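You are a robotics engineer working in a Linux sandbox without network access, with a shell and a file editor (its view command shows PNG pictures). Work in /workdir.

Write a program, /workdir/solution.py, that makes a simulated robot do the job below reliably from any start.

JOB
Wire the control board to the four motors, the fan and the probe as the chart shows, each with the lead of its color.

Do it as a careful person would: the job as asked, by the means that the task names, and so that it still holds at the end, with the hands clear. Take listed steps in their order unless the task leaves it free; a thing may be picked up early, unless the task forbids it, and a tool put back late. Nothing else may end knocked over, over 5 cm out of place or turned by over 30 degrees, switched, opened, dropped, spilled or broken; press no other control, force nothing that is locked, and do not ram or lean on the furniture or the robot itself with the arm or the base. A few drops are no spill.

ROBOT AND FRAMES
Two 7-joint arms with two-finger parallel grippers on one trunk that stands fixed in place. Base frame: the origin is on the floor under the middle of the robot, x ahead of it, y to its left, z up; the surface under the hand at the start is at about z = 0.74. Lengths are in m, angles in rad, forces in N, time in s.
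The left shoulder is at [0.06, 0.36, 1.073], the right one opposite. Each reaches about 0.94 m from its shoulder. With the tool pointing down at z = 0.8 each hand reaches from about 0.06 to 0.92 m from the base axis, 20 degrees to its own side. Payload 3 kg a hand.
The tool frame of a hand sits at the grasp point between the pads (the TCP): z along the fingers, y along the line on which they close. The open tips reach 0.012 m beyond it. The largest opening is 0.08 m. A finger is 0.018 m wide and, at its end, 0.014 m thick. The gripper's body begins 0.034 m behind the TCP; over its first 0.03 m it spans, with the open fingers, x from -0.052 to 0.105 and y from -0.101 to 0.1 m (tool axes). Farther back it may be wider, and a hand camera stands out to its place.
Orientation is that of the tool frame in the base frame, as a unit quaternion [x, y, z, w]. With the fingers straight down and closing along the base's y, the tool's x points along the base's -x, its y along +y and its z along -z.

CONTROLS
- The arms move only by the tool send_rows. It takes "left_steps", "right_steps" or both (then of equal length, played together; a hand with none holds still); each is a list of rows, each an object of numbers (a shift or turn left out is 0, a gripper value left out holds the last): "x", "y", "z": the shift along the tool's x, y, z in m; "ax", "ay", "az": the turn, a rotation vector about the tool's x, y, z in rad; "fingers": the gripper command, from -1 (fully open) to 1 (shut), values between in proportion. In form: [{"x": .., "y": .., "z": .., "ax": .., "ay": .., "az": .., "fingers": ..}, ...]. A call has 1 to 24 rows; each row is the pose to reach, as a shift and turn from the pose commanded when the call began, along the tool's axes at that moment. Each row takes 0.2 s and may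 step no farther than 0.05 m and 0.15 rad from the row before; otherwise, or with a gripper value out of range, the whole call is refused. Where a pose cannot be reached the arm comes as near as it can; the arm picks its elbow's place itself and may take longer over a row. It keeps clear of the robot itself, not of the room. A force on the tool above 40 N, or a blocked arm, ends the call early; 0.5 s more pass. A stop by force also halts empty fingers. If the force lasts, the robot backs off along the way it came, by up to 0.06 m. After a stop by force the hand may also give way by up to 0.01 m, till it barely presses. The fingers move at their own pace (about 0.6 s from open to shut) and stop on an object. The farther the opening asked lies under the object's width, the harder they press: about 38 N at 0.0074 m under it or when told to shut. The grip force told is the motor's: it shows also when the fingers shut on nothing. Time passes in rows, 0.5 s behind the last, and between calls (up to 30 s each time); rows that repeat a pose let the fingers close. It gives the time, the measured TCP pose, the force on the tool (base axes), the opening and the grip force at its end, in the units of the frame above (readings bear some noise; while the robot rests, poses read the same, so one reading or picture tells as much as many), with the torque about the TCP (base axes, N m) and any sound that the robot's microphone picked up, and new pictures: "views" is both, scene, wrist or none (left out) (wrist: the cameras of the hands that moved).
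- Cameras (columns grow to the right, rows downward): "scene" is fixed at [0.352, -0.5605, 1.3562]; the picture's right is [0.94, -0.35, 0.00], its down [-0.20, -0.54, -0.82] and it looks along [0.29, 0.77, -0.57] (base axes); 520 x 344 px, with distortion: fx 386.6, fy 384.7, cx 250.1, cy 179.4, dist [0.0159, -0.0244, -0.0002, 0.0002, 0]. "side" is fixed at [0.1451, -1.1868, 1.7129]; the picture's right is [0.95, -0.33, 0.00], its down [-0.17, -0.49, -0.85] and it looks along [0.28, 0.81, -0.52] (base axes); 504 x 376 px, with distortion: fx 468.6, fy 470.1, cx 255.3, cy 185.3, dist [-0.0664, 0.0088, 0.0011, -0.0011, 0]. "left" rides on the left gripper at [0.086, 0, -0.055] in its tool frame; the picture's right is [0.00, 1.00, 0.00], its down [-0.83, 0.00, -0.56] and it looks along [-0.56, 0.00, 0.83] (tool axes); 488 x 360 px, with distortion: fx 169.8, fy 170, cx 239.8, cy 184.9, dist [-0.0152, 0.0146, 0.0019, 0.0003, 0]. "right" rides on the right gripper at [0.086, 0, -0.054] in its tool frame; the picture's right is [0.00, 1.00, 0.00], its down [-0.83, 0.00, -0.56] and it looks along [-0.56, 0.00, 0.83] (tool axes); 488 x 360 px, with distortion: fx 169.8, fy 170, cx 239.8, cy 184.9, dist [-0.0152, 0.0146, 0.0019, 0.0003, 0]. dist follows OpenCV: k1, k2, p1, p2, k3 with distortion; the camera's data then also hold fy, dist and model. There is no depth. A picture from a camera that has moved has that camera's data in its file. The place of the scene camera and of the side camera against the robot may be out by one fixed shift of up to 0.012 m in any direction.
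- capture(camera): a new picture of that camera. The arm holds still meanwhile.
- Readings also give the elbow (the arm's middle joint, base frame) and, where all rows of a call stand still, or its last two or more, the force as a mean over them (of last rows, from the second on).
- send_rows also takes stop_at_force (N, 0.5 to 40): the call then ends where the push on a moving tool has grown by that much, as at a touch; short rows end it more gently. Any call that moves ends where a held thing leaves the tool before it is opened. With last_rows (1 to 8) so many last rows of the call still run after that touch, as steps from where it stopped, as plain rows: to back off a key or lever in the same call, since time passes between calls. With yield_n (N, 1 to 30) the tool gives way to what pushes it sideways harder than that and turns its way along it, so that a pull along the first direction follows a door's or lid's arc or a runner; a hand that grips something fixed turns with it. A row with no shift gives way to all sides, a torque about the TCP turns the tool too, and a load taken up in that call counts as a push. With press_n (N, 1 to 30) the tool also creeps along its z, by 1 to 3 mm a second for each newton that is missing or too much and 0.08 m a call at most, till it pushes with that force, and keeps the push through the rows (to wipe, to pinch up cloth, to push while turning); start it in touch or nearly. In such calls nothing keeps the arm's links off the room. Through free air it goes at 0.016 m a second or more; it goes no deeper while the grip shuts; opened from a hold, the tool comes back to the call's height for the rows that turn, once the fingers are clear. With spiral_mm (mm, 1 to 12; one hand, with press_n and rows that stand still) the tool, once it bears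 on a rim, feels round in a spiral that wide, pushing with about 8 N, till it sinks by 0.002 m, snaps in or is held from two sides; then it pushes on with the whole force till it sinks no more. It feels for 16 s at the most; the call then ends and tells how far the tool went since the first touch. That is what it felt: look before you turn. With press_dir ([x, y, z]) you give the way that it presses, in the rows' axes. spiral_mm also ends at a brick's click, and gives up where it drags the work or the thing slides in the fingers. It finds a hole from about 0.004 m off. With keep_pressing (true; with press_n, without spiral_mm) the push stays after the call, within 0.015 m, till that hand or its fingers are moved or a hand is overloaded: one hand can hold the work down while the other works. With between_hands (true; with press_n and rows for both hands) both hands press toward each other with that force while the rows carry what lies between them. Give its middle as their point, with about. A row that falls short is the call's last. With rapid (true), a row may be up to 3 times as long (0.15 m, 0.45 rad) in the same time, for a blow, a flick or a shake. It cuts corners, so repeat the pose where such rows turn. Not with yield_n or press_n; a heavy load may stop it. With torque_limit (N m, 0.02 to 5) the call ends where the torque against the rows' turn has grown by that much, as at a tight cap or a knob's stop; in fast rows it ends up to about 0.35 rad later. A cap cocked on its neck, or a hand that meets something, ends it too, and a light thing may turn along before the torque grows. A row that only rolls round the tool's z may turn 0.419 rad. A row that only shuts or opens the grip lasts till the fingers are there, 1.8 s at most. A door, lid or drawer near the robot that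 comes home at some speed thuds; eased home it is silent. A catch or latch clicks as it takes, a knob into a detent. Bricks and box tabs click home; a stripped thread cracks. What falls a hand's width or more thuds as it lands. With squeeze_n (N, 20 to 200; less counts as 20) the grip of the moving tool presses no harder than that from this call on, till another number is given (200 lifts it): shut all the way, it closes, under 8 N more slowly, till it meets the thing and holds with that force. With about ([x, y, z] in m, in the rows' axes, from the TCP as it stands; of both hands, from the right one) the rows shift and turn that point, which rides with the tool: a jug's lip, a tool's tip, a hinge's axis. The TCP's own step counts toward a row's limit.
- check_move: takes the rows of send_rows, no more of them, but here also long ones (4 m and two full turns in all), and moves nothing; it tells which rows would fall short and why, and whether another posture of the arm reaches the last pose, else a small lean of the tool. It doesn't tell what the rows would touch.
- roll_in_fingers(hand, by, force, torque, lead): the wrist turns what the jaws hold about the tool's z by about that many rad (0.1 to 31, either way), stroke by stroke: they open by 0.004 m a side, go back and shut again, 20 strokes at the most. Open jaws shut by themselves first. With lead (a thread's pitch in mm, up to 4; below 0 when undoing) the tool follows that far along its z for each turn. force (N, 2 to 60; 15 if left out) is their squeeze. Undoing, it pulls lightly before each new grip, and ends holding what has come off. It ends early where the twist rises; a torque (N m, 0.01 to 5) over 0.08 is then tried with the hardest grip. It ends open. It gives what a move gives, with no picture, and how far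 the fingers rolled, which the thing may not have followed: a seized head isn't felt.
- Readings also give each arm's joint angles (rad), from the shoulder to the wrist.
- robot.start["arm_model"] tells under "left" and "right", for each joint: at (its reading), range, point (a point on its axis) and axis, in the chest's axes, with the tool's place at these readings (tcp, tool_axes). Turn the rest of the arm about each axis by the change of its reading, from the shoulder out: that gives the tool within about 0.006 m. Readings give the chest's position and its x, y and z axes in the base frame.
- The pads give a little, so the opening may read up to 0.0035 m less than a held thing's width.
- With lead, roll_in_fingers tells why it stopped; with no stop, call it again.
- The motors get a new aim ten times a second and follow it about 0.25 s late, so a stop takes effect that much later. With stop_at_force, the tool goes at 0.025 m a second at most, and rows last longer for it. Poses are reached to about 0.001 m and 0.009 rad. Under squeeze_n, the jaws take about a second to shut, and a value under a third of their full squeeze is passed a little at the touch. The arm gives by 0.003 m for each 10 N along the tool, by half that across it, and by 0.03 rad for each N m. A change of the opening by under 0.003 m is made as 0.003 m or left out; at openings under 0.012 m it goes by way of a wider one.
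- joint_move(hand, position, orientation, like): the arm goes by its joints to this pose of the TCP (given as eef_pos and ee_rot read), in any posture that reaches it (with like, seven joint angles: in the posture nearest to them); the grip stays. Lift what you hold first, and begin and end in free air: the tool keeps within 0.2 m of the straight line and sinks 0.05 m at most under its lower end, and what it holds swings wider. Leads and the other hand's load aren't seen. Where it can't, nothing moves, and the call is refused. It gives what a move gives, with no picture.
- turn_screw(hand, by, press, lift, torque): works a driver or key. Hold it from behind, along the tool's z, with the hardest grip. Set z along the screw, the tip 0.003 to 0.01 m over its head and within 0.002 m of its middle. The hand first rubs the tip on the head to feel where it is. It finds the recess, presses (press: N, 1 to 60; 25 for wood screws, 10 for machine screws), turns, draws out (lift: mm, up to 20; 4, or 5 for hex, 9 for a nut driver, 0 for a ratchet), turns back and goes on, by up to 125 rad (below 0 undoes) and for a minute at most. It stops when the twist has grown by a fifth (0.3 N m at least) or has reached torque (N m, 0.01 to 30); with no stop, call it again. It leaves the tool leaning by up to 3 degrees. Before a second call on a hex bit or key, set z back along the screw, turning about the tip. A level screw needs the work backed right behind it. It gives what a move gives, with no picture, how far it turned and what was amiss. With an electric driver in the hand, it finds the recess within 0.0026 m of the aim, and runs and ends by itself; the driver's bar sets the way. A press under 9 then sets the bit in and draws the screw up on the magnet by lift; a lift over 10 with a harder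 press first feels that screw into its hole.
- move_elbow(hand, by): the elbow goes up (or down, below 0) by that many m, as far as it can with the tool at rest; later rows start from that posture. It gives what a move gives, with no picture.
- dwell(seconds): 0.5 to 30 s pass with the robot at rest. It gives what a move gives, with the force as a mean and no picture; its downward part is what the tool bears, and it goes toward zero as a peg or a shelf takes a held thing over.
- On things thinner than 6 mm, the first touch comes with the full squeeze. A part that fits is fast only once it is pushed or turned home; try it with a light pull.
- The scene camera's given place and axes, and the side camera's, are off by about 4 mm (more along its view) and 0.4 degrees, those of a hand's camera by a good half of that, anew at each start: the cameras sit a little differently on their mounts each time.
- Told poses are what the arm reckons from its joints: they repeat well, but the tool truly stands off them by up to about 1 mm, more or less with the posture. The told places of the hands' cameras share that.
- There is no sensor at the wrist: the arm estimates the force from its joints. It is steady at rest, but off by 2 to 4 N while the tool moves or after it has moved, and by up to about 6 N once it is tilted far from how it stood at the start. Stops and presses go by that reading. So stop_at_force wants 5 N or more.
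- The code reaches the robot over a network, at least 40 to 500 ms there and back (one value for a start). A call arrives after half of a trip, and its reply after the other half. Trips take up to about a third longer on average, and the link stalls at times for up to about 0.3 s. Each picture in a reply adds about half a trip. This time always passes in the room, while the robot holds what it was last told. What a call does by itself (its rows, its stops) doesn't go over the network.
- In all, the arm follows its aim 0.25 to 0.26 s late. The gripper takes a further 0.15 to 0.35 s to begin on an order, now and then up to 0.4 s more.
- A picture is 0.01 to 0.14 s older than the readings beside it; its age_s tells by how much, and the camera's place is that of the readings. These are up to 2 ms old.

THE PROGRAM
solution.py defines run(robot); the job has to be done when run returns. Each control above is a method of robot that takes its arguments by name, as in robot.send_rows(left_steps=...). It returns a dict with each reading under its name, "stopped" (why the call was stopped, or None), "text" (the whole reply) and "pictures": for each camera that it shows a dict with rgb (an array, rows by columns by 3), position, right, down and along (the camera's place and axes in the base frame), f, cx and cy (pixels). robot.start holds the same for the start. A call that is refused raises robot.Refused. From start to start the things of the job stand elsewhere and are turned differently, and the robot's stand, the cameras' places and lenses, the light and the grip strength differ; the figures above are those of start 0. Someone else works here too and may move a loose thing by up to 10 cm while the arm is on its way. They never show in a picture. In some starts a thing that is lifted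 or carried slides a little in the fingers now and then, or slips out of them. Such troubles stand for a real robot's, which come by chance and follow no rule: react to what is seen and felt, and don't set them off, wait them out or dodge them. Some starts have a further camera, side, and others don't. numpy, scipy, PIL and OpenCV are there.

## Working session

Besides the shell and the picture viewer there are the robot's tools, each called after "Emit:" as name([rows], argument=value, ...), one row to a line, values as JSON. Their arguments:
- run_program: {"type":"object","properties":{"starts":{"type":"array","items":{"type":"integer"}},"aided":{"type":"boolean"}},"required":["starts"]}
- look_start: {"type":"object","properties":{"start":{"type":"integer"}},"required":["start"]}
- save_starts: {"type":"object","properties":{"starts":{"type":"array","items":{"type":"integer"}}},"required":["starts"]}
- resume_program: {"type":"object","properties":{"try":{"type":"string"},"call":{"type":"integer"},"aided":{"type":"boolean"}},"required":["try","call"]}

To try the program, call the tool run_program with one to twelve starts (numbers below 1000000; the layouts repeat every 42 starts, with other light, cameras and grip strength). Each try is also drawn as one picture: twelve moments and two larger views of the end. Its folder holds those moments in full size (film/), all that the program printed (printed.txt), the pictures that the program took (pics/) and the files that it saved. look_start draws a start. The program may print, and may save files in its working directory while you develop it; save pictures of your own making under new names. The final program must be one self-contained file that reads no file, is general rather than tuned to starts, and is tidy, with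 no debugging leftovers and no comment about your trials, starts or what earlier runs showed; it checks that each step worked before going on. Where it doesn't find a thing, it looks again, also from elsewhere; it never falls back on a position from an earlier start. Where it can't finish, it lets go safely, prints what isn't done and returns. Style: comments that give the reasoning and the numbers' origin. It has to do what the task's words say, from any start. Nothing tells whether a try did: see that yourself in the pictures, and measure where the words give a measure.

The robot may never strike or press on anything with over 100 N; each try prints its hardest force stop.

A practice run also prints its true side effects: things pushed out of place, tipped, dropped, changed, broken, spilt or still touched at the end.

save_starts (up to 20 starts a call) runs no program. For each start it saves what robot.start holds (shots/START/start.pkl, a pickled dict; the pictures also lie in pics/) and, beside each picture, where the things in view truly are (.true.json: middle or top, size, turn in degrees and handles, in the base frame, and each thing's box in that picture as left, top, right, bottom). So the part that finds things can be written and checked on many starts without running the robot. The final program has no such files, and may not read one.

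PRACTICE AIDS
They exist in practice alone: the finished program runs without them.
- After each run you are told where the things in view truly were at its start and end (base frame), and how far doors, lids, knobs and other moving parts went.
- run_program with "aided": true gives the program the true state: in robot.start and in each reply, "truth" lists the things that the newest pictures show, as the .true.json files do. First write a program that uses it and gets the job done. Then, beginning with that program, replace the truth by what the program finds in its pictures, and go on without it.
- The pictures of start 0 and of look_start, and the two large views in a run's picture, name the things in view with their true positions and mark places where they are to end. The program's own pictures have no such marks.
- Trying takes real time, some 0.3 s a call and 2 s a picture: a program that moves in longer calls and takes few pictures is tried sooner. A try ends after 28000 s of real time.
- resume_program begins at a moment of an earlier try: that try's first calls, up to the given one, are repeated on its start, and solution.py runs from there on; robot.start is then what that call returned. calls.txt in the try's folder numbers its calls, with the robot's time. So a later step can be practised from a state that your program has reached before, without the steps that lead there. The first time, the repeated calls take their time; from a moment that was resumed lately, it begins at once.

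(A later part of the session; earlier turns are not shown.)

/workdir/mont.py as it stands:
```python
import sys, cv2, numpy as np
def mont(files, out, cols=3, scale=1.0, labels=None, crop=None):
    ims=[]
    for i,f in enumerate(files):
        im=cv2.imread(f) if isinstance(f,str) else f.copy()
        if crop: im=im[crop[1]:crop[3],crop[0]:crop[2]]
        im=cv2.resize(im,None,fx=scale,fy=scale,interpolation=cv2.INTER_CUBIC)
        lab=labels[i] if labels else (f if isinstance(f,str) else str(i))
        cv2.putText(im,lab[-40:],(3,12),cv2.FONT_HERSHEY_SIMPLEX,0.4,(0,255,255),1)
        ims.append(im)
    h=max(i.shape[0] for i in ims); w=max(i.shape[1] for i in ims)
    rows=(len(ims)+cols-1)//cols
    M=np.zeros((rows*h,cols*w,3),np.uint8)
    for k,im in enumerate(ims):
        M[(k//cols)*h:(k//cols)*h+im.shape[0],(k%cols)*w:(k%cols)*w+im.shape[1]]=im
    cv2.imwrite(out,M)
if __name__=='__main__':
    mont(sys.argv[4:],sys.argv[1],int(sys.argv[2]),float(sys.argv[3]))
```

View /workdir/tmp/m.png

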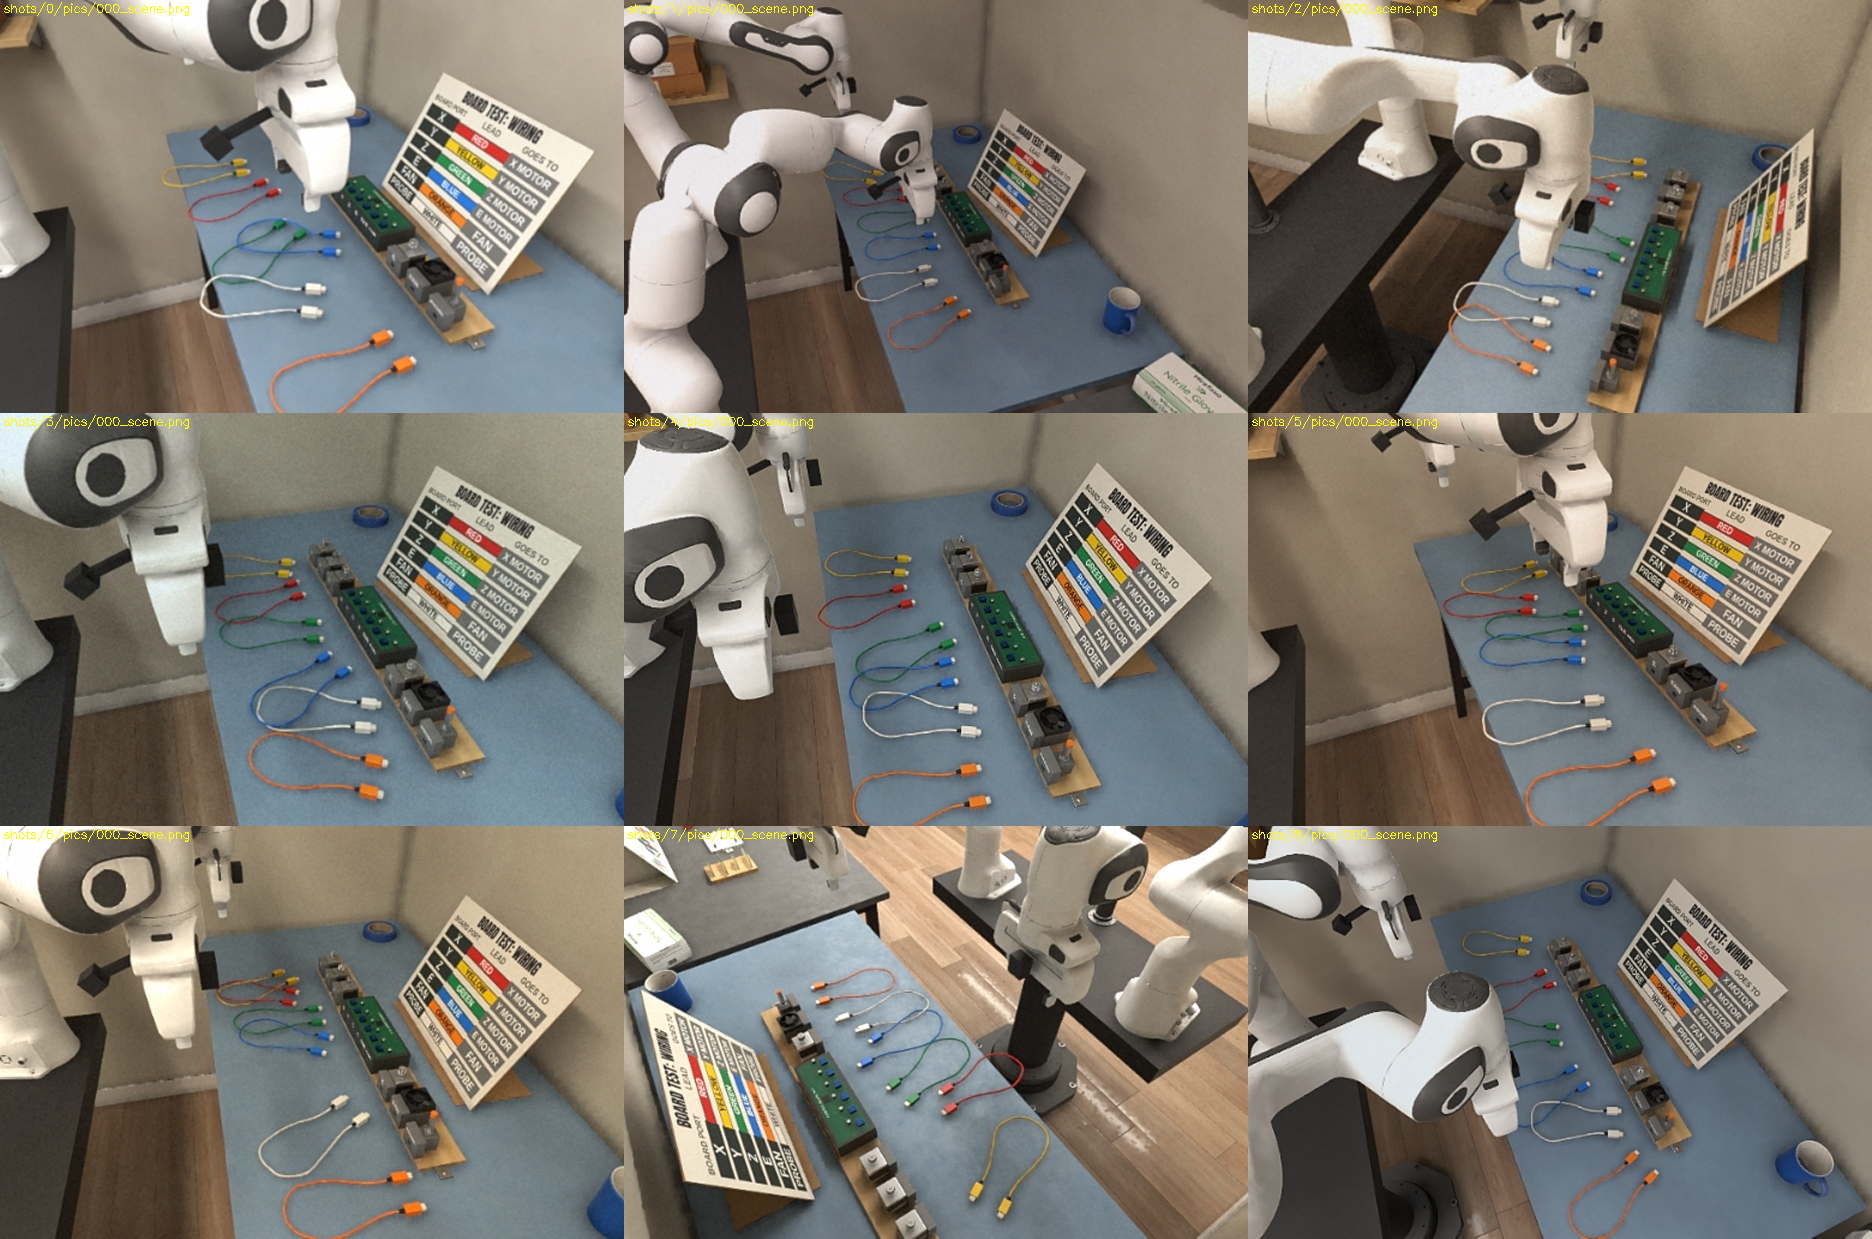

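```bash
cd /workdir; python3 mont.py tmp/m.png 4 0.95 shots/{9,10,11,12,13,14,15,16,17,18,19,20,21,22,23,24}/pics/000_scene.png; python3 mont.py tmp/m2.png 4 0.95 shots/{25..39}/pics/000_scene.png; python3 - <<'EOF'
import json,glob,collections,pickle
names=collections.Counter()
for s in range(40):
    T={}
    for f in glob.glob(f'shots/{s}/pics/*.true.json'):
        for t in json.load(open(f))['things']:
            T[(t['name'],tuple(t.get('centre',t.get('top',[]))))]=t
    for k in T: names[k[0]]+=1
    d=pickle.load(open(f'shots/{s}/start.pkl','rb'))
    print(s, list(d['pictures']), d['chest position'], d['left_eef_pos'], d['right_eef_pos'], d['pictures']['left']['rgb'].shape, d['pictures']['left']['f'], d['pictures']['right']['f'], d['pictures']['scene']['position'])
    #print('   ',[(k[0][:3],t['centre'],t['yaw']) for k,t in T.items() if 'plug' in k[0]])
print(names)
EOF
```

```text
0 ['scene', 'right', 'left', 'side'] [-0.0, -0.0001, 1.0732] [0.4785, 0.4415, 1.0864] [0.5263, -0.1003, 1.0635] (360, 488, 3) 169.8 169.8 [ 0.352  -0.5605  1.3562]
1 ['scene', 'right', 'left', 'side'] [0.0001, 0.0001, 1.0729] [0.5279, 0.4543, 1.1043] [0.608, -0.0256, 1.048] (360, 488, 3) 169.8 169.8 [ 0.2829 -1.1103  1.8679]
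2 ['scene', 'right', 'left', 'side'] [0.0001, 0.0001, 1.073] [0.5158, 0.4492, 1.114] [0.6813, -0.134, 1.1191] (360, 488, 3) 169.8 169.8 [ 0.8899 -0.7237  1.7619]
3 ['scene', 'right', 'left', 'side'] [-0.0, 0.0001, 1.0731] [0.3627, 0.3842, 1.0387] [0.4079, -0.0527, 1.081] (360, 488, 3) 169.8 169.8 [ 0.4079 -0.5264  1.4273]
4 ['scene', 'right', 'left', 'side'] [0.0001, 0.0002, 1.0729] [0.4678, 0.3668, 1.0339] [0.4087, -0.0367, 1.0627] (360, 488, 3) 169.8 169.8 [ 0.5136 -0.4823  1.529 ]
5 ['scene', 'right', 'left', 'side'] [0.0001, -0.0001, 1.073] [0.5143, 0.3787, 1.0832] [0.5851, -0.0294, 1.0739] (360, 488, 3) 169.8 169.8 [ 0.3614 -0.5535  1.3788]
6 ['scene', 'right', 'left', 'side'] [-0.0001, 0.0, 1.0729] [0.4945, 0.4438, 1.028] [0.4085, -0.037, 1.071] (360, 488, 3) 169.8 169.8 [ 0.4504 -0.5393  1.4226]
7 ['scene', 'right', 'left', 'side'] [0.0001, -0.0001, 1.0729] [0.4746, 0.3127, 1.042] [0.6824, -0.1035, 1.119] (360, 488, 3) 169.8 169.8 [0.9426 0.6947 1.6002]
8 ['scene', 'right', 'left', 'side'] [0.0001, -0.0, 1.0731] [0.4121, 0.309, 1.0943] [0.4797, -0.0691, 1.0457] (360, 488, 3) 169.8 169.8 [ 0.4645 -0.3707  1.6844]
9 ['scene', 'right', 'left', 'side'] [0.0001, 0.0001, 1.0731] [0.4562, 0.4159, 1.0552] [0.4817, -0.0579, 1.0301] (360, 488, 3) 169.8 169.8 [ 0.5062 -0.5988  1.4053]
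10 ['scene', 'right', 'left', 'side'] [-0.0001, 0.0001, 1.0729] [0.4403, 0.4134, 1.0703] [0.6175, -0.1071, 1.1096] (360, 488, 3) 169.8 169.8 [0.45   0.7106 1.6424]
11 ['scene', 'right', 'left', 'side'] [-0.0, -0.0001, 1.0729] [0.4476, 0.3116, 1.0997] [0.5276, -0.1029, 1.0632] (360, 488, 3) 169.8 169.8 [ 0.578  -0.5045  1.5896]
12 ['scene', 'right', 'left', 'side'] [-0.0002, -0.0001, 1.0729] [0.3998, 0.3953, 1.0228] [0.409, -0.0375, 1.0511] (360, 488, 3) 169.8 169.8 [ 0.4924 -0.6153  1.3755]
13 ['scene', 'right', 'left', 'side'] [-0.0, -0.0003, 1.0728] [0.4842, 0.302, 1.0307] [0.5487, -0.1403, 1.1038] (360, 488, 3) 169.8 169.8 [0.4994 0.648  1.5871]
14 ['scene', 'right', 'left', 'side'] [-0.0, 0.0002, 1.0726] [0.5503, 0.4159, 1.0292] [0.6499, -0.0226, 1.0472] (360, 488, 3) 169.8 169.8 [0.9042 0.6249 1.6739]
15 ['scene', 'right', 'left', 'side'] [-0.0, 0.0001, 1.073] [0.357, 0.4016, 1.1102] [0.4847, 0.0184, 1.0492] (360, 488, 3) 169.8 169.8 [0.4099 0.7195 1.6864]
16 ['scene', 'right', 'left', 'side'] [0.0, 0.0, 1.073] [0.5273, 0.4314, 1.0572] [0.4088, -0.0345, 1.0718] (360, 488, 3) 169.8 169.8 [ 0.5334 -0.5363  1.5052]
17 ['scene', 'right', 'left', 'side'] [0.0, 0.0002, 1.073] [0.4712, 0.3907, 1.0545] [0.547, -0.0285, 1.0694] (360, 488, 3) 169.8 169.8 [ 0.7424 -0.3853  1.6459]
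18 ['scene', 'right', 'left', 'side'] [-0.0, 0.0, 1.0729] [0.4506, 0.4713, 1.0788] [0.5445, -0.0068, 1.0384] (360, 488, 3) 169.8 169.8 [ 0.845  -0.3749  1.5679]
19 ['scene', 'right', 'left', 'side'] [0.0001, -0.0, 1.0731] [0.4855, 0.4792, 1.0328] [0.5765, -0.0058, 1.0351] (360, 488, 3) 169.8 169.8 [ 0.2351 -0.7644  1.5392]
20 ['scene', 'right', 'left', 'side'] [-0.0001, -0.0, 1.0729] [0.4839, 0.3978, 1.0287] [0.6499, -0.0693, 1.1184] (360, 488, 3) 169.8 169.8 [0.6878 0.7832 1.6359]
21 ['scene', 'right', 'left', 'side'] [0.0, -0.0001, 1.073] [0.4878, 0.3992, 1.017] [0.5933, -0.0998, 1.0528] (360, 488, 3) 169.8 169.8 [ 0.8486 -0.3852  1.5859]
22 ['scene', 'right', 'left', 'side'] [0.0, -0.0001, 1.0732] [0.4868, 0.2873, 1.0804] [0.5751, -0.1666, 1.1051] (360, 488, 3) 169.8 169.8 [ 0.9908 -0.2871  1.6982]
23 ['scene', 'right', 'left', 'side'] [-0.0001, -0.0001, 1.0728] [0.4545, 0.328, 1.0401] [0.5274, -0.1271, 1.0119] (360, 488, 3) 169.8 169.8 [ 0.9123 -0.4456  1.5726]
24 ['scene', 'right', 'left', 'side'] [-0.0002, 0.0002, 1.0729] [0.441, 0.3707, 1.093] [0.5459, -0.1594, 1.088] (360, 488, 3) 169.8 169.8 [ 0.6895 -0.4797  1.589 ]
25 ['scene', 'right', 'left', 'side'] [-0.0001, 0.0, 1.0731] [0.4653, 0.3582, 1.1176] [0.4086, -0.0405, 1.0765] (360, 488, 3) 169.8 169.8 [ 0.4307 -0.371   1.5509]
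26 ['scene', 'right', 'left', 'side'] [-0.0, -0.0, 1.0729] [0.4289, 0.3865, 1.0383] [0.6282, 0.031, 1.0427] (360, 488, 3) 169.8 169.8 [0.776  0.7615 1.619 ]
27 ['scene', 'right', 'left', 'side'] [-0.0001, 0.0001, 1.073] [0.4147, 0.3419, 1.0372] [0.6536, -0.1905, 1.08] (360, 488, 3) 169.8 169.8 [0.4435 0.6209 1.6245]
28 ['scene', 'right', 'left', 'side'] [-0.0, 0.0001, 1.0729] [0.5509, 0.4264, 1.0758] [0.4829, -0.046, 1.0243] (360, 488, 3) 169.8 169.8 [ 0.895  -0.4015  1.6118]
29 ['scene', 'right', 'left', 'side'] [0.0001, -0.0001, 1.0728] [0.5281, 0.3873, 1.1057] [0.666, -0.1765, 1.1088] (360, 488, 3) 169.8 169.8 [ 0.2465 -0.5626  1.3728]
30 ['scene', 'right', 'left', 'side'] [0.0001, 0.0002, 1.073] [0.5553, 0.353, 1.1005] [0.5393, -0.1444, 1.0619] (360, 488, 3) 169.8 169.8 [ 0.9209 -0.5541  1.5028]
31 ['scene', 'right', 'left', 'side'] [0.0, -0.0001, 1.0731] [0.4839, 0.4633, 1.079] [0.5274, -0.027, 1.0575] (360, 488, 3) 169.8 169.8 [ 0.4911 -0.5584  1.5086]
32 ['scene', 'right', 'left', 'side'] [-0.0001, -0.0, 1.0732] [0.5285, 0.2455, 1.0248] [0.5039, -0.1806, 1.0649] (360, 488, 3) 169.8 169.8 [ 0.6771 -0.6461  1.4532]
33 ['scene', 'right', 'left', 'side'] [-0.0, 0.0001, 1.0731] [0.5861, 0.3664, 1.1094] [0.5081, -0.1044, 1.0277] (360, 488, 3) 169.8 169.8 [ 0.5237 -0.5578  1.4346]
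34 ['scene', 'right', 'left', 'side'] [0.0001, -0.0002, 1.0729] [0.4293, 0.3891, 1.0107] [0.4085, -0.0376, 1.0737] (360, 488, 3) 169.8 169.8 [ 0.4327 -0.8515  1.7066]
35 ['scene', 'right', 'left', 'side'] [0.0002, 0.0001, 1.0731] [0.5234, 0.3559, 1.0419] [0.5028, -0.1178, 1.1118] (360, 488, 3) 169.8 169.8 [ 0.5336 -0.5286  1.5297]
36 ['scene', 'right', 'left', 'side'] [0.0001, -0.0, 1.073] [0.4593, 0.2724, 1.0808] [0.4074, -0.0491, 1.1105] (360, 488, 3) 169.8 169.8 [ 0.7681 -0.5327  1.5164]
37 ['scene', 'right', 'left', 'side'] [0.0001, -0.0001, 1.073] [0.5342, 0.4312, 1.0212] [0.5113, -0.1436, 1.0411] (360, 488, 3) 169.8 169.8 [ 0.7997 -0.5306  1.4981]
38 ['scene', 'right', 'left', 'side'] [-0.0001, -0.0001, 1.0728] [0.4616, 0.3876, 1.0174] [0.5143, -0.1117, 1.0689] (360, 488, 3) 169.8 169.8 [0.4733 0.7403 1.7028]
39 ['scene', 'right', 'left', 'side'] [0.0, -0.0, 1.0729] [0.5373, 0.4336, 1.1163] [0.5414, -0.0353, 1.1151] (360, 488, 3) 169.8 169.8 [ 0.777  -0.5067  1.5093]
Counter({'red plug': 80, 'yellow plug': 80, 'green plug': 80, 'blue plug': 80, 'orange plug': 80, 'red lead': 40, 'yellow lead': 40, 'green lead': 40, 'blue lead': 40, 'orange lead': 40, 'white lead': 40})
```

View /workdir/tmp/m.png

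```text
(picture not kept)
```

View /workdir/tmp/m2.png

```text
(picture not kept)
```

```bash
cd /workdir
cat > util.py <<'EOF'
import numpy as np, cv2, json, pickle
def load(path):
    p=json.load(open(path.replace('.png','.json')))
    p={k:(np.array(v) if isinstance(v,list) else v) for k,v in p.items()}
    p['rgb']=cv2.imread(path)[:,:,::-1].copy()
    return p
def proj(p,X):
    X=np.asarray(X,float); d=X-p['position']
    z=d@p['along']; x=d@p['right']/z; y=d@p['down']/z
    k1,k2,p1,p2,k3=p['dist']; r2=x*x+y*y; g=1+k1*r2+k2*r2*r2+k3*r2**3
    xd=x*g+2*p1*x*y+p2*(r2+2*x*x); yd=y*g+p1*(r2+2*y*y)+2*p2*x*y
    u=p['f']*xd+p['cx']; v=p['fy']*yd+p['cy']
    bad=(z<=0)|(r2>4)
    return np.stack([np.where(bad,-1e4,u),np.where(bad,-1e4,v)],-1)
def ray(p,uv):
    uv=np.asarray(uv,float).reshape(-1,1,2)
    K=np.array([[p['f'],0,p['cx']],[0,p['fy'],p['cy']],[0,0,1]])
    n=cv2.undistortPointsIter(uv,K,np.array(p['dist'],float),None,None,(3,50,1e-9)).reshape(-1,2)
    return n[:,:1]*p['right']+n[:,1:]*p['down']+p['along']
def onz(p,uv,z):
    d=ray(p,uv); return p['position']+d*((z-p['position'][2])/d[:,2:])
def warp(p,o,eu,ev,w,h,interp=cv2.INTER_CUBIC):
    u,v=np.meshgrid(np.arange(w),np.arange(h))
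    X=np.array(o)+u[...,None]*np.array(eu)+v[...,None]*np.array(ev)
    m=proj(p,X).astype(np.float32)
    return cv2.remap(p['rgb'],m[...,0],m[...,1],interp)
def top(p,z=0.745,res=0.001,x1=1.0,y1=0.7,x0=0.3,y0=-0.4):
    im=warp(p,[x1,y1,z],[0,-res,0],[-res,0,0],int((y1-y0)/res),int((x1-x0)/res))
    return im
def save(f,rgb): cv2.imwrite(f,np.ascontiguousarray(rgb[:,:,::-1]) if rgb.ndim==3 else rgb)
EOF
python3 - <<'EOF'
from util import *
ims=[]
for c in ['scene','left']:
    p=load(f'shots/0/pics/000_{c}.png'); im=top(p)
    for x in np.arange(0.3,1.01,0.1): 
        v=int((1-x)*1000); cv2.line(im,(0,v),(1100,v),(255,255,0),1); cv2.putText(im,f'{x:.1f}',(0,v),0,0.5,(255,255,0))
    for y in np.arange(-0.4,0.71,0.1): 
        u=int((0.7-y)*1000); cv2.line(im,(u,0),(u,700),(255,255,0),1); cv2.putText(im,f'{y:.1f}',(u,15),0,0.5,(255,255,0))
    ims.append(im)
save('tmp/m.png',np.vstack(ims))
EOF
```

```text
(no output)
```

View /workdir/tmp/m.png

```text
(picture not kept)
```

```bash
cd /workdir; cat > base0.py <<'EOF'
import numpy as np, cv2
from scipy.spatial.transform import Rotation as Rot

DOWN=np.diag([-1.,1.,-1.])
def ori(yaw=0.,pitch=0.):
    # pitch>0: fingers lean forward
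    return Rot.from_euler('z',yaw).as_matrix()@Rot.from_euler('y',-pitch).as_matrix()@DOWN
class Arm:
    def __init__(s,robot,name):
        s.r=robot; s.n=name; s.last=robot.start
        s.p=np.array(robot.start[name+'_eef_pos']); s.R=Rot.from_quat(robot.start[name+'_ee_rot']).as_matrix()
    def rows(s,p,R,step=0.04,hold=0,fingers=None):
        d=s.R.T@(np.array(p)-s.p); w=Rot.from_matrix(s.R.T@R).as_rotvec()
        n=max(1,int(np.ceil(max(np.linalg.norm(d)/step,np.linalg.norm(w)/0.13))))
        out=[]
        for k in list(range(1,n+1))+[n]*hold:
            r=dict(zip(['x','y','z','ax','ay','az'],map(float,np.r_[d,w]*k/n)))
            if fingers is not None: r['fingers']=float(fingers)
            out.append(r)
        return out
    def go(s,p,R=None,step=0.04,hold=0,fingers=None,**kw):
        R=s.R if R is None else R
        o=s.r.send_rows(**{s.n+'_steps':s.rows(p,R,step,hold,fingers)},**kw)
        s.last=o
        mp=np.array(o[s.n+'_eef_pos']); mR=Rot.from_quat(o[s.n+'_ee_rot']).as_matrix()
        print(s.n,'t',o['time'],'to',np.round(p,4),'err',np.round((mp-p)*1000,1),np.round(Rot.from_matrix(mR@R.T).as_rotvec(),3),'F',o[s.n+'_force'],o[s.n+'_ft_torque'],'gap',o[s.n+'_finger_gap'],o[s.n+'_finger_force'],o['stopped'])
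        s.p,s.R=np.array(p,float),R
        if o['stopped'] or np.linalg.norm(mp-p)>0.005: s.p,s.R=mp,mR; print(o['text'])
        return o
EOF
cat base0.py > solution.py; cat >> solution.py <<'EOF'
def run(robot):
    L=Arm(robot,'left'); R=Arm(robot,'right')
    R.go([0.5,-0.3,1.0])
    L.go([0.62,0.35,0.95],ori(),hold=2,views='wrist')
    print(L.last['text'])
    print([k for k in L.last])
    for y in [0.46,0.35,0.24,0.13]:
        L.go([0.71,y,0.81],ori(),hold=2,views='wrist')
    L.go([0.735,0.2,0.80],ori(),hold=2,views='wrist')
    L.go([0.735,0.35,0.79],ori(),hold=2,views='wrist')
    L.go([0.66,0.375,0.80],ori(0.244),hold=2,views='wrist')
    L.go([0.71,0.386,0.77],ori(0.244),hold=2,views='wrist')
    L.go([0.66,0.375,0.82],ori(0.244))
    L.go([0.65,0.33,0.82],ori(0.244-1.57))
    L.go([0.65,0.33,0.775],ori(0.244-1.57),hold=2,views='wrist')
    L.go([0.65,0.33,0.82],ori(0.244-1.57))
    print(robot.check_move(left_steps=L.rows([0.61,0.34,0.78],ori(-2.3))))
    L.go([0.61,0.34,0.82],ori(-2.3))
    L.go([0.61,0.34,0.775],ori(-2.3),hold=2,views='both')
    L.go([0.61,0.34,0.9],ori(-2.3))
    L.go([0.5,0.5,1.0],ori())
    R.go([0.62,0.05,0.95],ori(),hold=2,views='wrist')
    for y in [0.2,0.1,0,-0.1]:
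        R.go([0.71,y,0.81],ori(),hold=2,views='both')
EOF
```

```text
(no output)
```

Emit:
run_program(starts=[0], aided=true)

```text
start 0: the program ran to its end; ended at 44 s after 24 calls; force stops 0; side effects: none; picture: runs/003_start0/film.png
truly, at the start (base frame, m): red lead middle [0.51, 0.367, 0.743]; red plug middle [0.639, 0.369, 0.747], turned -76.0 degrees; red plug middle [0.625, 0.427, 0.747], turned -76.0 degrees; yellow lead middle [0.472, 0.539, 0.742]; yellow plug middle [0.594, 0.495, 0.747], turned -96.0 degrees; yellow plug middle [0.6, 0.555, 0.747], turned -96.0 degrees; green lead middle [0.516, 0.151, 0.743]; green plug middle [0.641, 0.186, 0.747], turned -61.0 degrees; green plug middle [0.612, 0.239, 0.747], turned -61.0 degrees; blue lead middle [0.582, 0.196, 0.748]; blue plug middle [0.702, 0.161, 0.747], turned -114.0 degrees; blue plug middle [0.677, 0.106, 0.747], turned -114.0 degrees; orange lead middle [0.544, -0.172, 0.743]; orange plug middle [0.666, -0.129, 0.747], turned -84.0 degrees; orange plug middle [0.672, -0.189, 0.747], turned -84.0 degrees; white lead middle [0.479, 0.049, 0.744]
truly, at the end (base frame, m): red lead middle [0.51, 0.367, 0.743]; red plug middle [0.639, 0.369, 0.747], turned -76.0 degrees; red plug middle [0.625, 0.427, 0.747], turned -76.0 degrees; yellow lead middle [0.472, 0.539, 0.742]; yellow plug middle [0.594, 0.495, 0.747], turned -96.0 degrees; yellow plug middle [0.6, 0.555, 0.747], turned -96.0 degrees; green lead middle [0.516, 0.151, 0.743]; green plug middle [0.641, 0.186, 0.747], turned -61.0 degrees; green plug middle [0.612, 0.239, 0.747], turned -61.0 degrees; blue lead middle [0.582, 0.196, 0.748]; blue plug middle [0.702, 0.161, 0.747], turned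 -114.0 degrees; blue plug middle [0.677, 0.106, 0.747], turned -114.0 degrees; orange lead middle [0.544, -0.172, 0.743]; orange plug middle [0.666, -0.129, 0.747], turned -84.0 degrees; orange plug middle [0.672, -0.189, 0.747], turned -84.0 degrees; white lead middle [0.479, 0.049, 0.744]
9, 0.747], 'size': [0.016, 0.014, 0.037], 'yaw': -84.0, 'tilt': 90, 'foot_top_z': [0.74, 0.754]}, {'name': 'orange plug', 'centre': [0.672, -0.189, 0.747], 'size': [0.016, 0.014, 0.037], 'yaw': -84.0, 'tilt': 90, 'foot_top_z': [0.74, 0.754]}, {'name': 'white lead', 'centre': [0.479, 0.049, 0.744], 'corners': [[0.402, 0.051, 0.741], [0.555, -0.024, 0.747], [0.583, 0.026, 0.747], [0.434, 0.114, 0.746]], 'top_z': 0.747}], 'pictures': {}}
left t 26.7 to [0.61 0.34 0.82] err [-0.3  0.6 -0.1] [-0.001  0.002 -0.001] F [2.2, 0.0, 0.7] [0.16, 0.2, 0.16] gap 0.08 0.1 None
left t 28.1 to [0.61  0.34  0.775] err [ 0.3  0.5 -0.1] [ 0.     0.004 -0.001] F [1.2, 0.6, 1.9] [0.01, 0.13, 0.02] gap 0.08 0.0 None
left t 29.5 to [0.61 0.34 0.9 ] err [ 0.2  0.2 -0.3] [ 0.001 -0.002 -0.001] F [1.8, 1.1, 3.0] [-0.17, 0.19, 0.1] gap 0.08 0.1 None
left t 33.7 to [0.5 0.5 1. ] err [-0.2  0.2 -0.3] [-0.002 -0.002 -0.002] F [2.5, -1.1, 1.9] [0.13, 0.16, 0.01] gap 0.08 0.1 None
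right t 37.4 to [0.62 0.05 0.95] err [ 0.   0.  -0.3] [ 0.     0.    -0.002] F [0.7, 2.2, 0.3] [-0.36, -0.06, 0.02] gap 0.08 0.1 None
right t 39.2 to [0.71 0.2  0.81] err [-28.3 -45.3  41.7] [0. 0. 0.] F [0.6, 2.0, -1.3] [-0.12, -0.07, 0.15] gap 0.08 0.1 None
time: 39.2
left_eef_pos: [0.4999, 0.5, 0.9997]
left_ee_rot: [0.0, 1.0, -0.001, 0.001]
left_force: [1.0, 0.8, 1.8]
left_ft_torque: [-0.11, 0.0, 0.08]
left_finger_gap: 0.08
left_finger_force: 0.0
left_joint angles: [-0.806, -0.183, 0.494, 2.452, 0.119, 0.853, -0.398]
left_elbow: [0.0978, 0.3429, 1.3972]
right_eef_pos: [0.6817, 0.1547, 0.8517]
right_ee_rot: [0.0, 1.0, 0.0, 0.0]
right_force: [0.6, 2.0, -1.3]
right_ft_torque: [-0.12, -0.07, 0.15]
right_finger_gap: 0.08
right_finger_force: 0.1
right_joint angles: [0.656, 1.307, 0.113, 0.522, -0.113, 1.316, 0.716]
right_elbow: [0.313, -0.1528, 1.0759]
right hand out of reach, approached as far as the arm can: row 5 (row 5: the arm is stretched; short by 0.031 m and 0.0 rad)
right joints allow a turn about the tool's z of: [1.396, -4.363]
chest position: [-0.0, -0.0001, 1.0732]
chest axes: [[1.0, 0.0, 0.0], [0.0, 1.0, 0.0], [0.0, 0.0, 1.0]]
right t 40.7 to [0.71 0.1  0.81] err [ 0.6 -0.1  0.1] [0. 0. 0.] F [0.1, 1.7, -1.7] [-0.21, -0.03, -0.02] gap 0.08 0.1 None
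right t 42.4 to [0.71 0.   0.81] err [ 0.4 -0.6 -0.1] [0. 0. 0.] F [0.3, 2.5, -1.7] [-0.35, -0.21, 0.16] gap 0.08 0.0 None
right t 44.0 to [ 0.71 -0.1   0.81] err [0.5 0.3 0.4] [ 0.    -0.002  0.   ] F [1.6, 2.1, -3.1] [-0.36, -0.05, 0.1] gap 0.08 0.0 None
```

```bash
cd /workdir; ls runs/003_start0 runs/003_start0/pics | head -80 | tr '\n' ' '; cut -c1-250 runs/003_start0/printed.txt | head -40; python3 - <<'EOF'
import glob,cv2
from mont import mont
fs=sorted(glob.glob('runs/003_start0/pics/*left.png'))
print(fs)
fs=[f for f in fs if '000_' not in f]
mont([cv2.imread(f)[::-1,::-1] for f in fs[:12]],'tmp/m.png',3,1.3,labels=fs)
EOF
```

```text
runs/003_start0: calls.txt film film.png pics printed.txt solution.py  runs/003_start0/pics: 000_left.json 000_left.png 000_right.json 000_right.png 000_scene.json 000_scene.png 000_side.json 000_side.png 002_left.json 002_left.png 003_left.json 003_left.png 005_left.json 005_left.png 006_left.json 006_left.png 007_left.json 007_left.png 008_left.json 008_left.png 010_left.json 010_left.png 011_left.json 011_left.png 012_left.json 012_left.png 016_left.json 016_left.png 021_left.json 021_left.png 021_scene.json 021_scene.png 025_right.json 025_right.png 026_right.json 026_right.png 026_scene.json 026_scene.png 027_right.json 027_right.png 027_scene.json 027_scene.png 028_right.json 028_right.png 028_scene.json 028_scene.png 029_right.json 029_right.png 029_scene.json 029_scene.png right t 2.5 to [ 0.5 -0.3  1. ] err [ 0.5  0.9 -0.4] [0. 0. 0.] F [1.6, 1.8, -0.4] [-0.31, -0.03, -0.02] gap 0.08 0.1 None
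left t 4.7 to [0.62 0.35 0.95] err [ 0.1 -0.2 -0.6] [ 0.     0.    -0.002] F [1.3, 0.9, 1.4] [-0.15, 0.22, 0.03] gap 0.08 0.1 None
time: 4.7
left_eef_pos: [0.6201, 0.3498, 0.9494]
left_ee_rot: [0.001, 1.0, 0.0, 0.0]
left_force: [1.3, 0.9, 1.4]
left_mean force: [1.48, 0.49, 0.97]
left_ft_torque: [-0.15, 0.22, 0.03]
left_finger_gap: 0.08
left_finger_force: 0.1
left_joint angles: [-0.117, 0.192, 0.138, 2.159, -0.037, 0.792, 0.042]
left_elbow: [0.2011, 0.3651, 1.368]
right_eef_pos: [0.5008, -0.2996, 0.9999]
right_ee_rot: [0.001, 1.0, 0.0, 0.0]
right_force: [2.0, 0.4, -1.8]
right_mean force: [1.3, 1.33, -1.9]
right_ft_torque: [-0.16, 0.03, 0.09]
right_finger_gap: 0.08
right_finger_force: 0.3
right_joint angles: [0.215, -0.213, -0.077, 2.506, -0.021, 0.846, 0.154]
right_elbow: [0.0749, -0.363, 1.399]
left joints allow a turn about the tool's z of: [4.363, -2.094]
chest position: [0.0001, -0.0001, 1.0732]
chest axes: [[1.0, -0.0001, 0.0], [0.0001, 1.0, 0.0], [0.0, 0.0, 1.0]]
['stopped', 'text', 'time', 'left_eef_pos', 'left_ee_rot', 'left_force', 'left_mean force', 'left_ft_torque', 'left_finger_gap', 'left_finger_force', 'left_joint angles', 'left_elbow', 'right_eef_pos', 'right_ee_rot', 'right_force', 'right_mean force
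left t 6.7 to [0.71 0.46 0.81] err [-0.5  0.1 -0.5] [ 0.     0.    -0.002] F [-0.4, -1.1, 4.2] [0.19, -0.04, 0.1] gap 0.08 0.1 None
left t 8.3 to [0.71 0.35 0.81] err [0.  0.3 0.1] [ 0.     0.    -0.002] F [0.6, 0.6, 3.3] [-0.03, 0.12, 0.07] gap 0.08 0.1 None
left t 9.9 to [0.71 0.24 0.81] err [ 0.   0.  -0.1] [ 0.     0.    -0.002] F [2.0, -0.1, 2.5] [0.03, 0.17, 0.03] gap 0.08 0.1 None
left t 11.5 to [0.71 0.13 0.81] err [0.2 0.5 0.3] [0. 0. 0.] F [0.9, 0.3, 2.3] [-0.05, 0.05, 0.0] gap 0.08 0.1 None
left t 12.9 to [0.735 0.2   0.8  ] err [ 0.6  0.3 -0.1] [ 0.     0.    -0.002] F [-1.0, 2.4, -0.7] [-0.17, -0.12, 0.05] gap 0.08 0.0 None
left t 14.7 to [0.735 0.35  0.79 ] err [0.2 0.7 0.5] [ 0.     0.    -0.002] F [2.7, 0.7, 2.2] [0.03, 0.24, -0.03] gap 0.08 0.1 None
left t 16.2 to [0.66  0.375 0.8  ] err [0.1 0.5 0.2] [ 0.    -0.004  0.003] F [-0.1, 0.7, -0.1] [0.04, -0.16, 0.1] gap 0.08 0.0 None
left t 17.6 to [0.71  0.386 0.77 ] err [-0.4  0.1 -0.3] [ 0.    -0.002  0.   ] F [1.4, 1.3, 0.8] [-0.18, 0.14, 0.04] gap 0.08 0.0 None
left t 18.7 to [0.66  0.375 0.82 ] err [-0.2  0.2 -0.2] [ 0.    -0.004  0.003] F [1.2, 0.4, 3.5] [0.06, 0.15, 0.03] gap 0.08 0.1 None
left t 21.9 to [0.65 0.33 0.82] err [ 0.6 -0.3  0.5] [-0.003 -0.    -0.004] F [2.6, 1.1, 2.3] [-0.1, 0.32, 0.07] gap 0.08 0.0 None
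left t 23.3 to [0.65  0.33  0.775] err [ 0.3  0.6 -0.6] [-0.004  0.001 -0.001] F [0.9, 0.5, 0.9] [-0.08, 0.02, 0.07] gap 0.08 0.1 None
left t 24.3 to [0.65 0.33 0.82] err [-0.2 -0.2  0. ] [-0.004  0.001 -0.001] F [2.0, -0.2, 3.1] [0.06, 0.19, 0.08] gap 0.08 0.0 None
{'stopped': None, 'text': 'every row is in reach', 'every row is in reach': '', 'truth': [{'name': 'red lead', 'centre': [0.51, 0.367, 0.743], 'corners': [[0.439, 0.387, 0.742], [0.453, 0.317, 0.742], [0.616, 0.363, 0.747], [0.601, 0.421, 0.747]], 't
left t 26.7 to [0.61 0.34 0.82] err [-0.3  0.6 -0.1] [-0.001  0.002 -0.001] F [2.2, 0.0, 0.7] [0.16, 0.2, 0.16] gap 0.08 0.1 None
left t 28.1 to [0.61  0.34  0.775] err [ 0.3  0.5 -0.1] [ 0.     0.004 -0.001] F [1.2, 0.6, 1.9] [0.01, 0.13, 0.02] gap 0.08 0.0 None
['runs/003_start0/pics/000_left.png', 'runs/003_start0/pics/002_left.png', 'runs/003_start0/pics/003_left.png', 'runs/003_start0/pics/005_left.png', 'runs/003_start0/pics/006_left.png', 'runs/003_start0/pics/007_left.png', 'runs/003_start0/pics/008_left.png', 'runs/003_start0/pics/010_left.png', 'runs/003_start0/pics/011_left.png', 'runs/003_start0/pics/012_left.png', 'runs/003_start0/pics/016_left.png', 'runs/003_start0/pics/021_left.png']
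```

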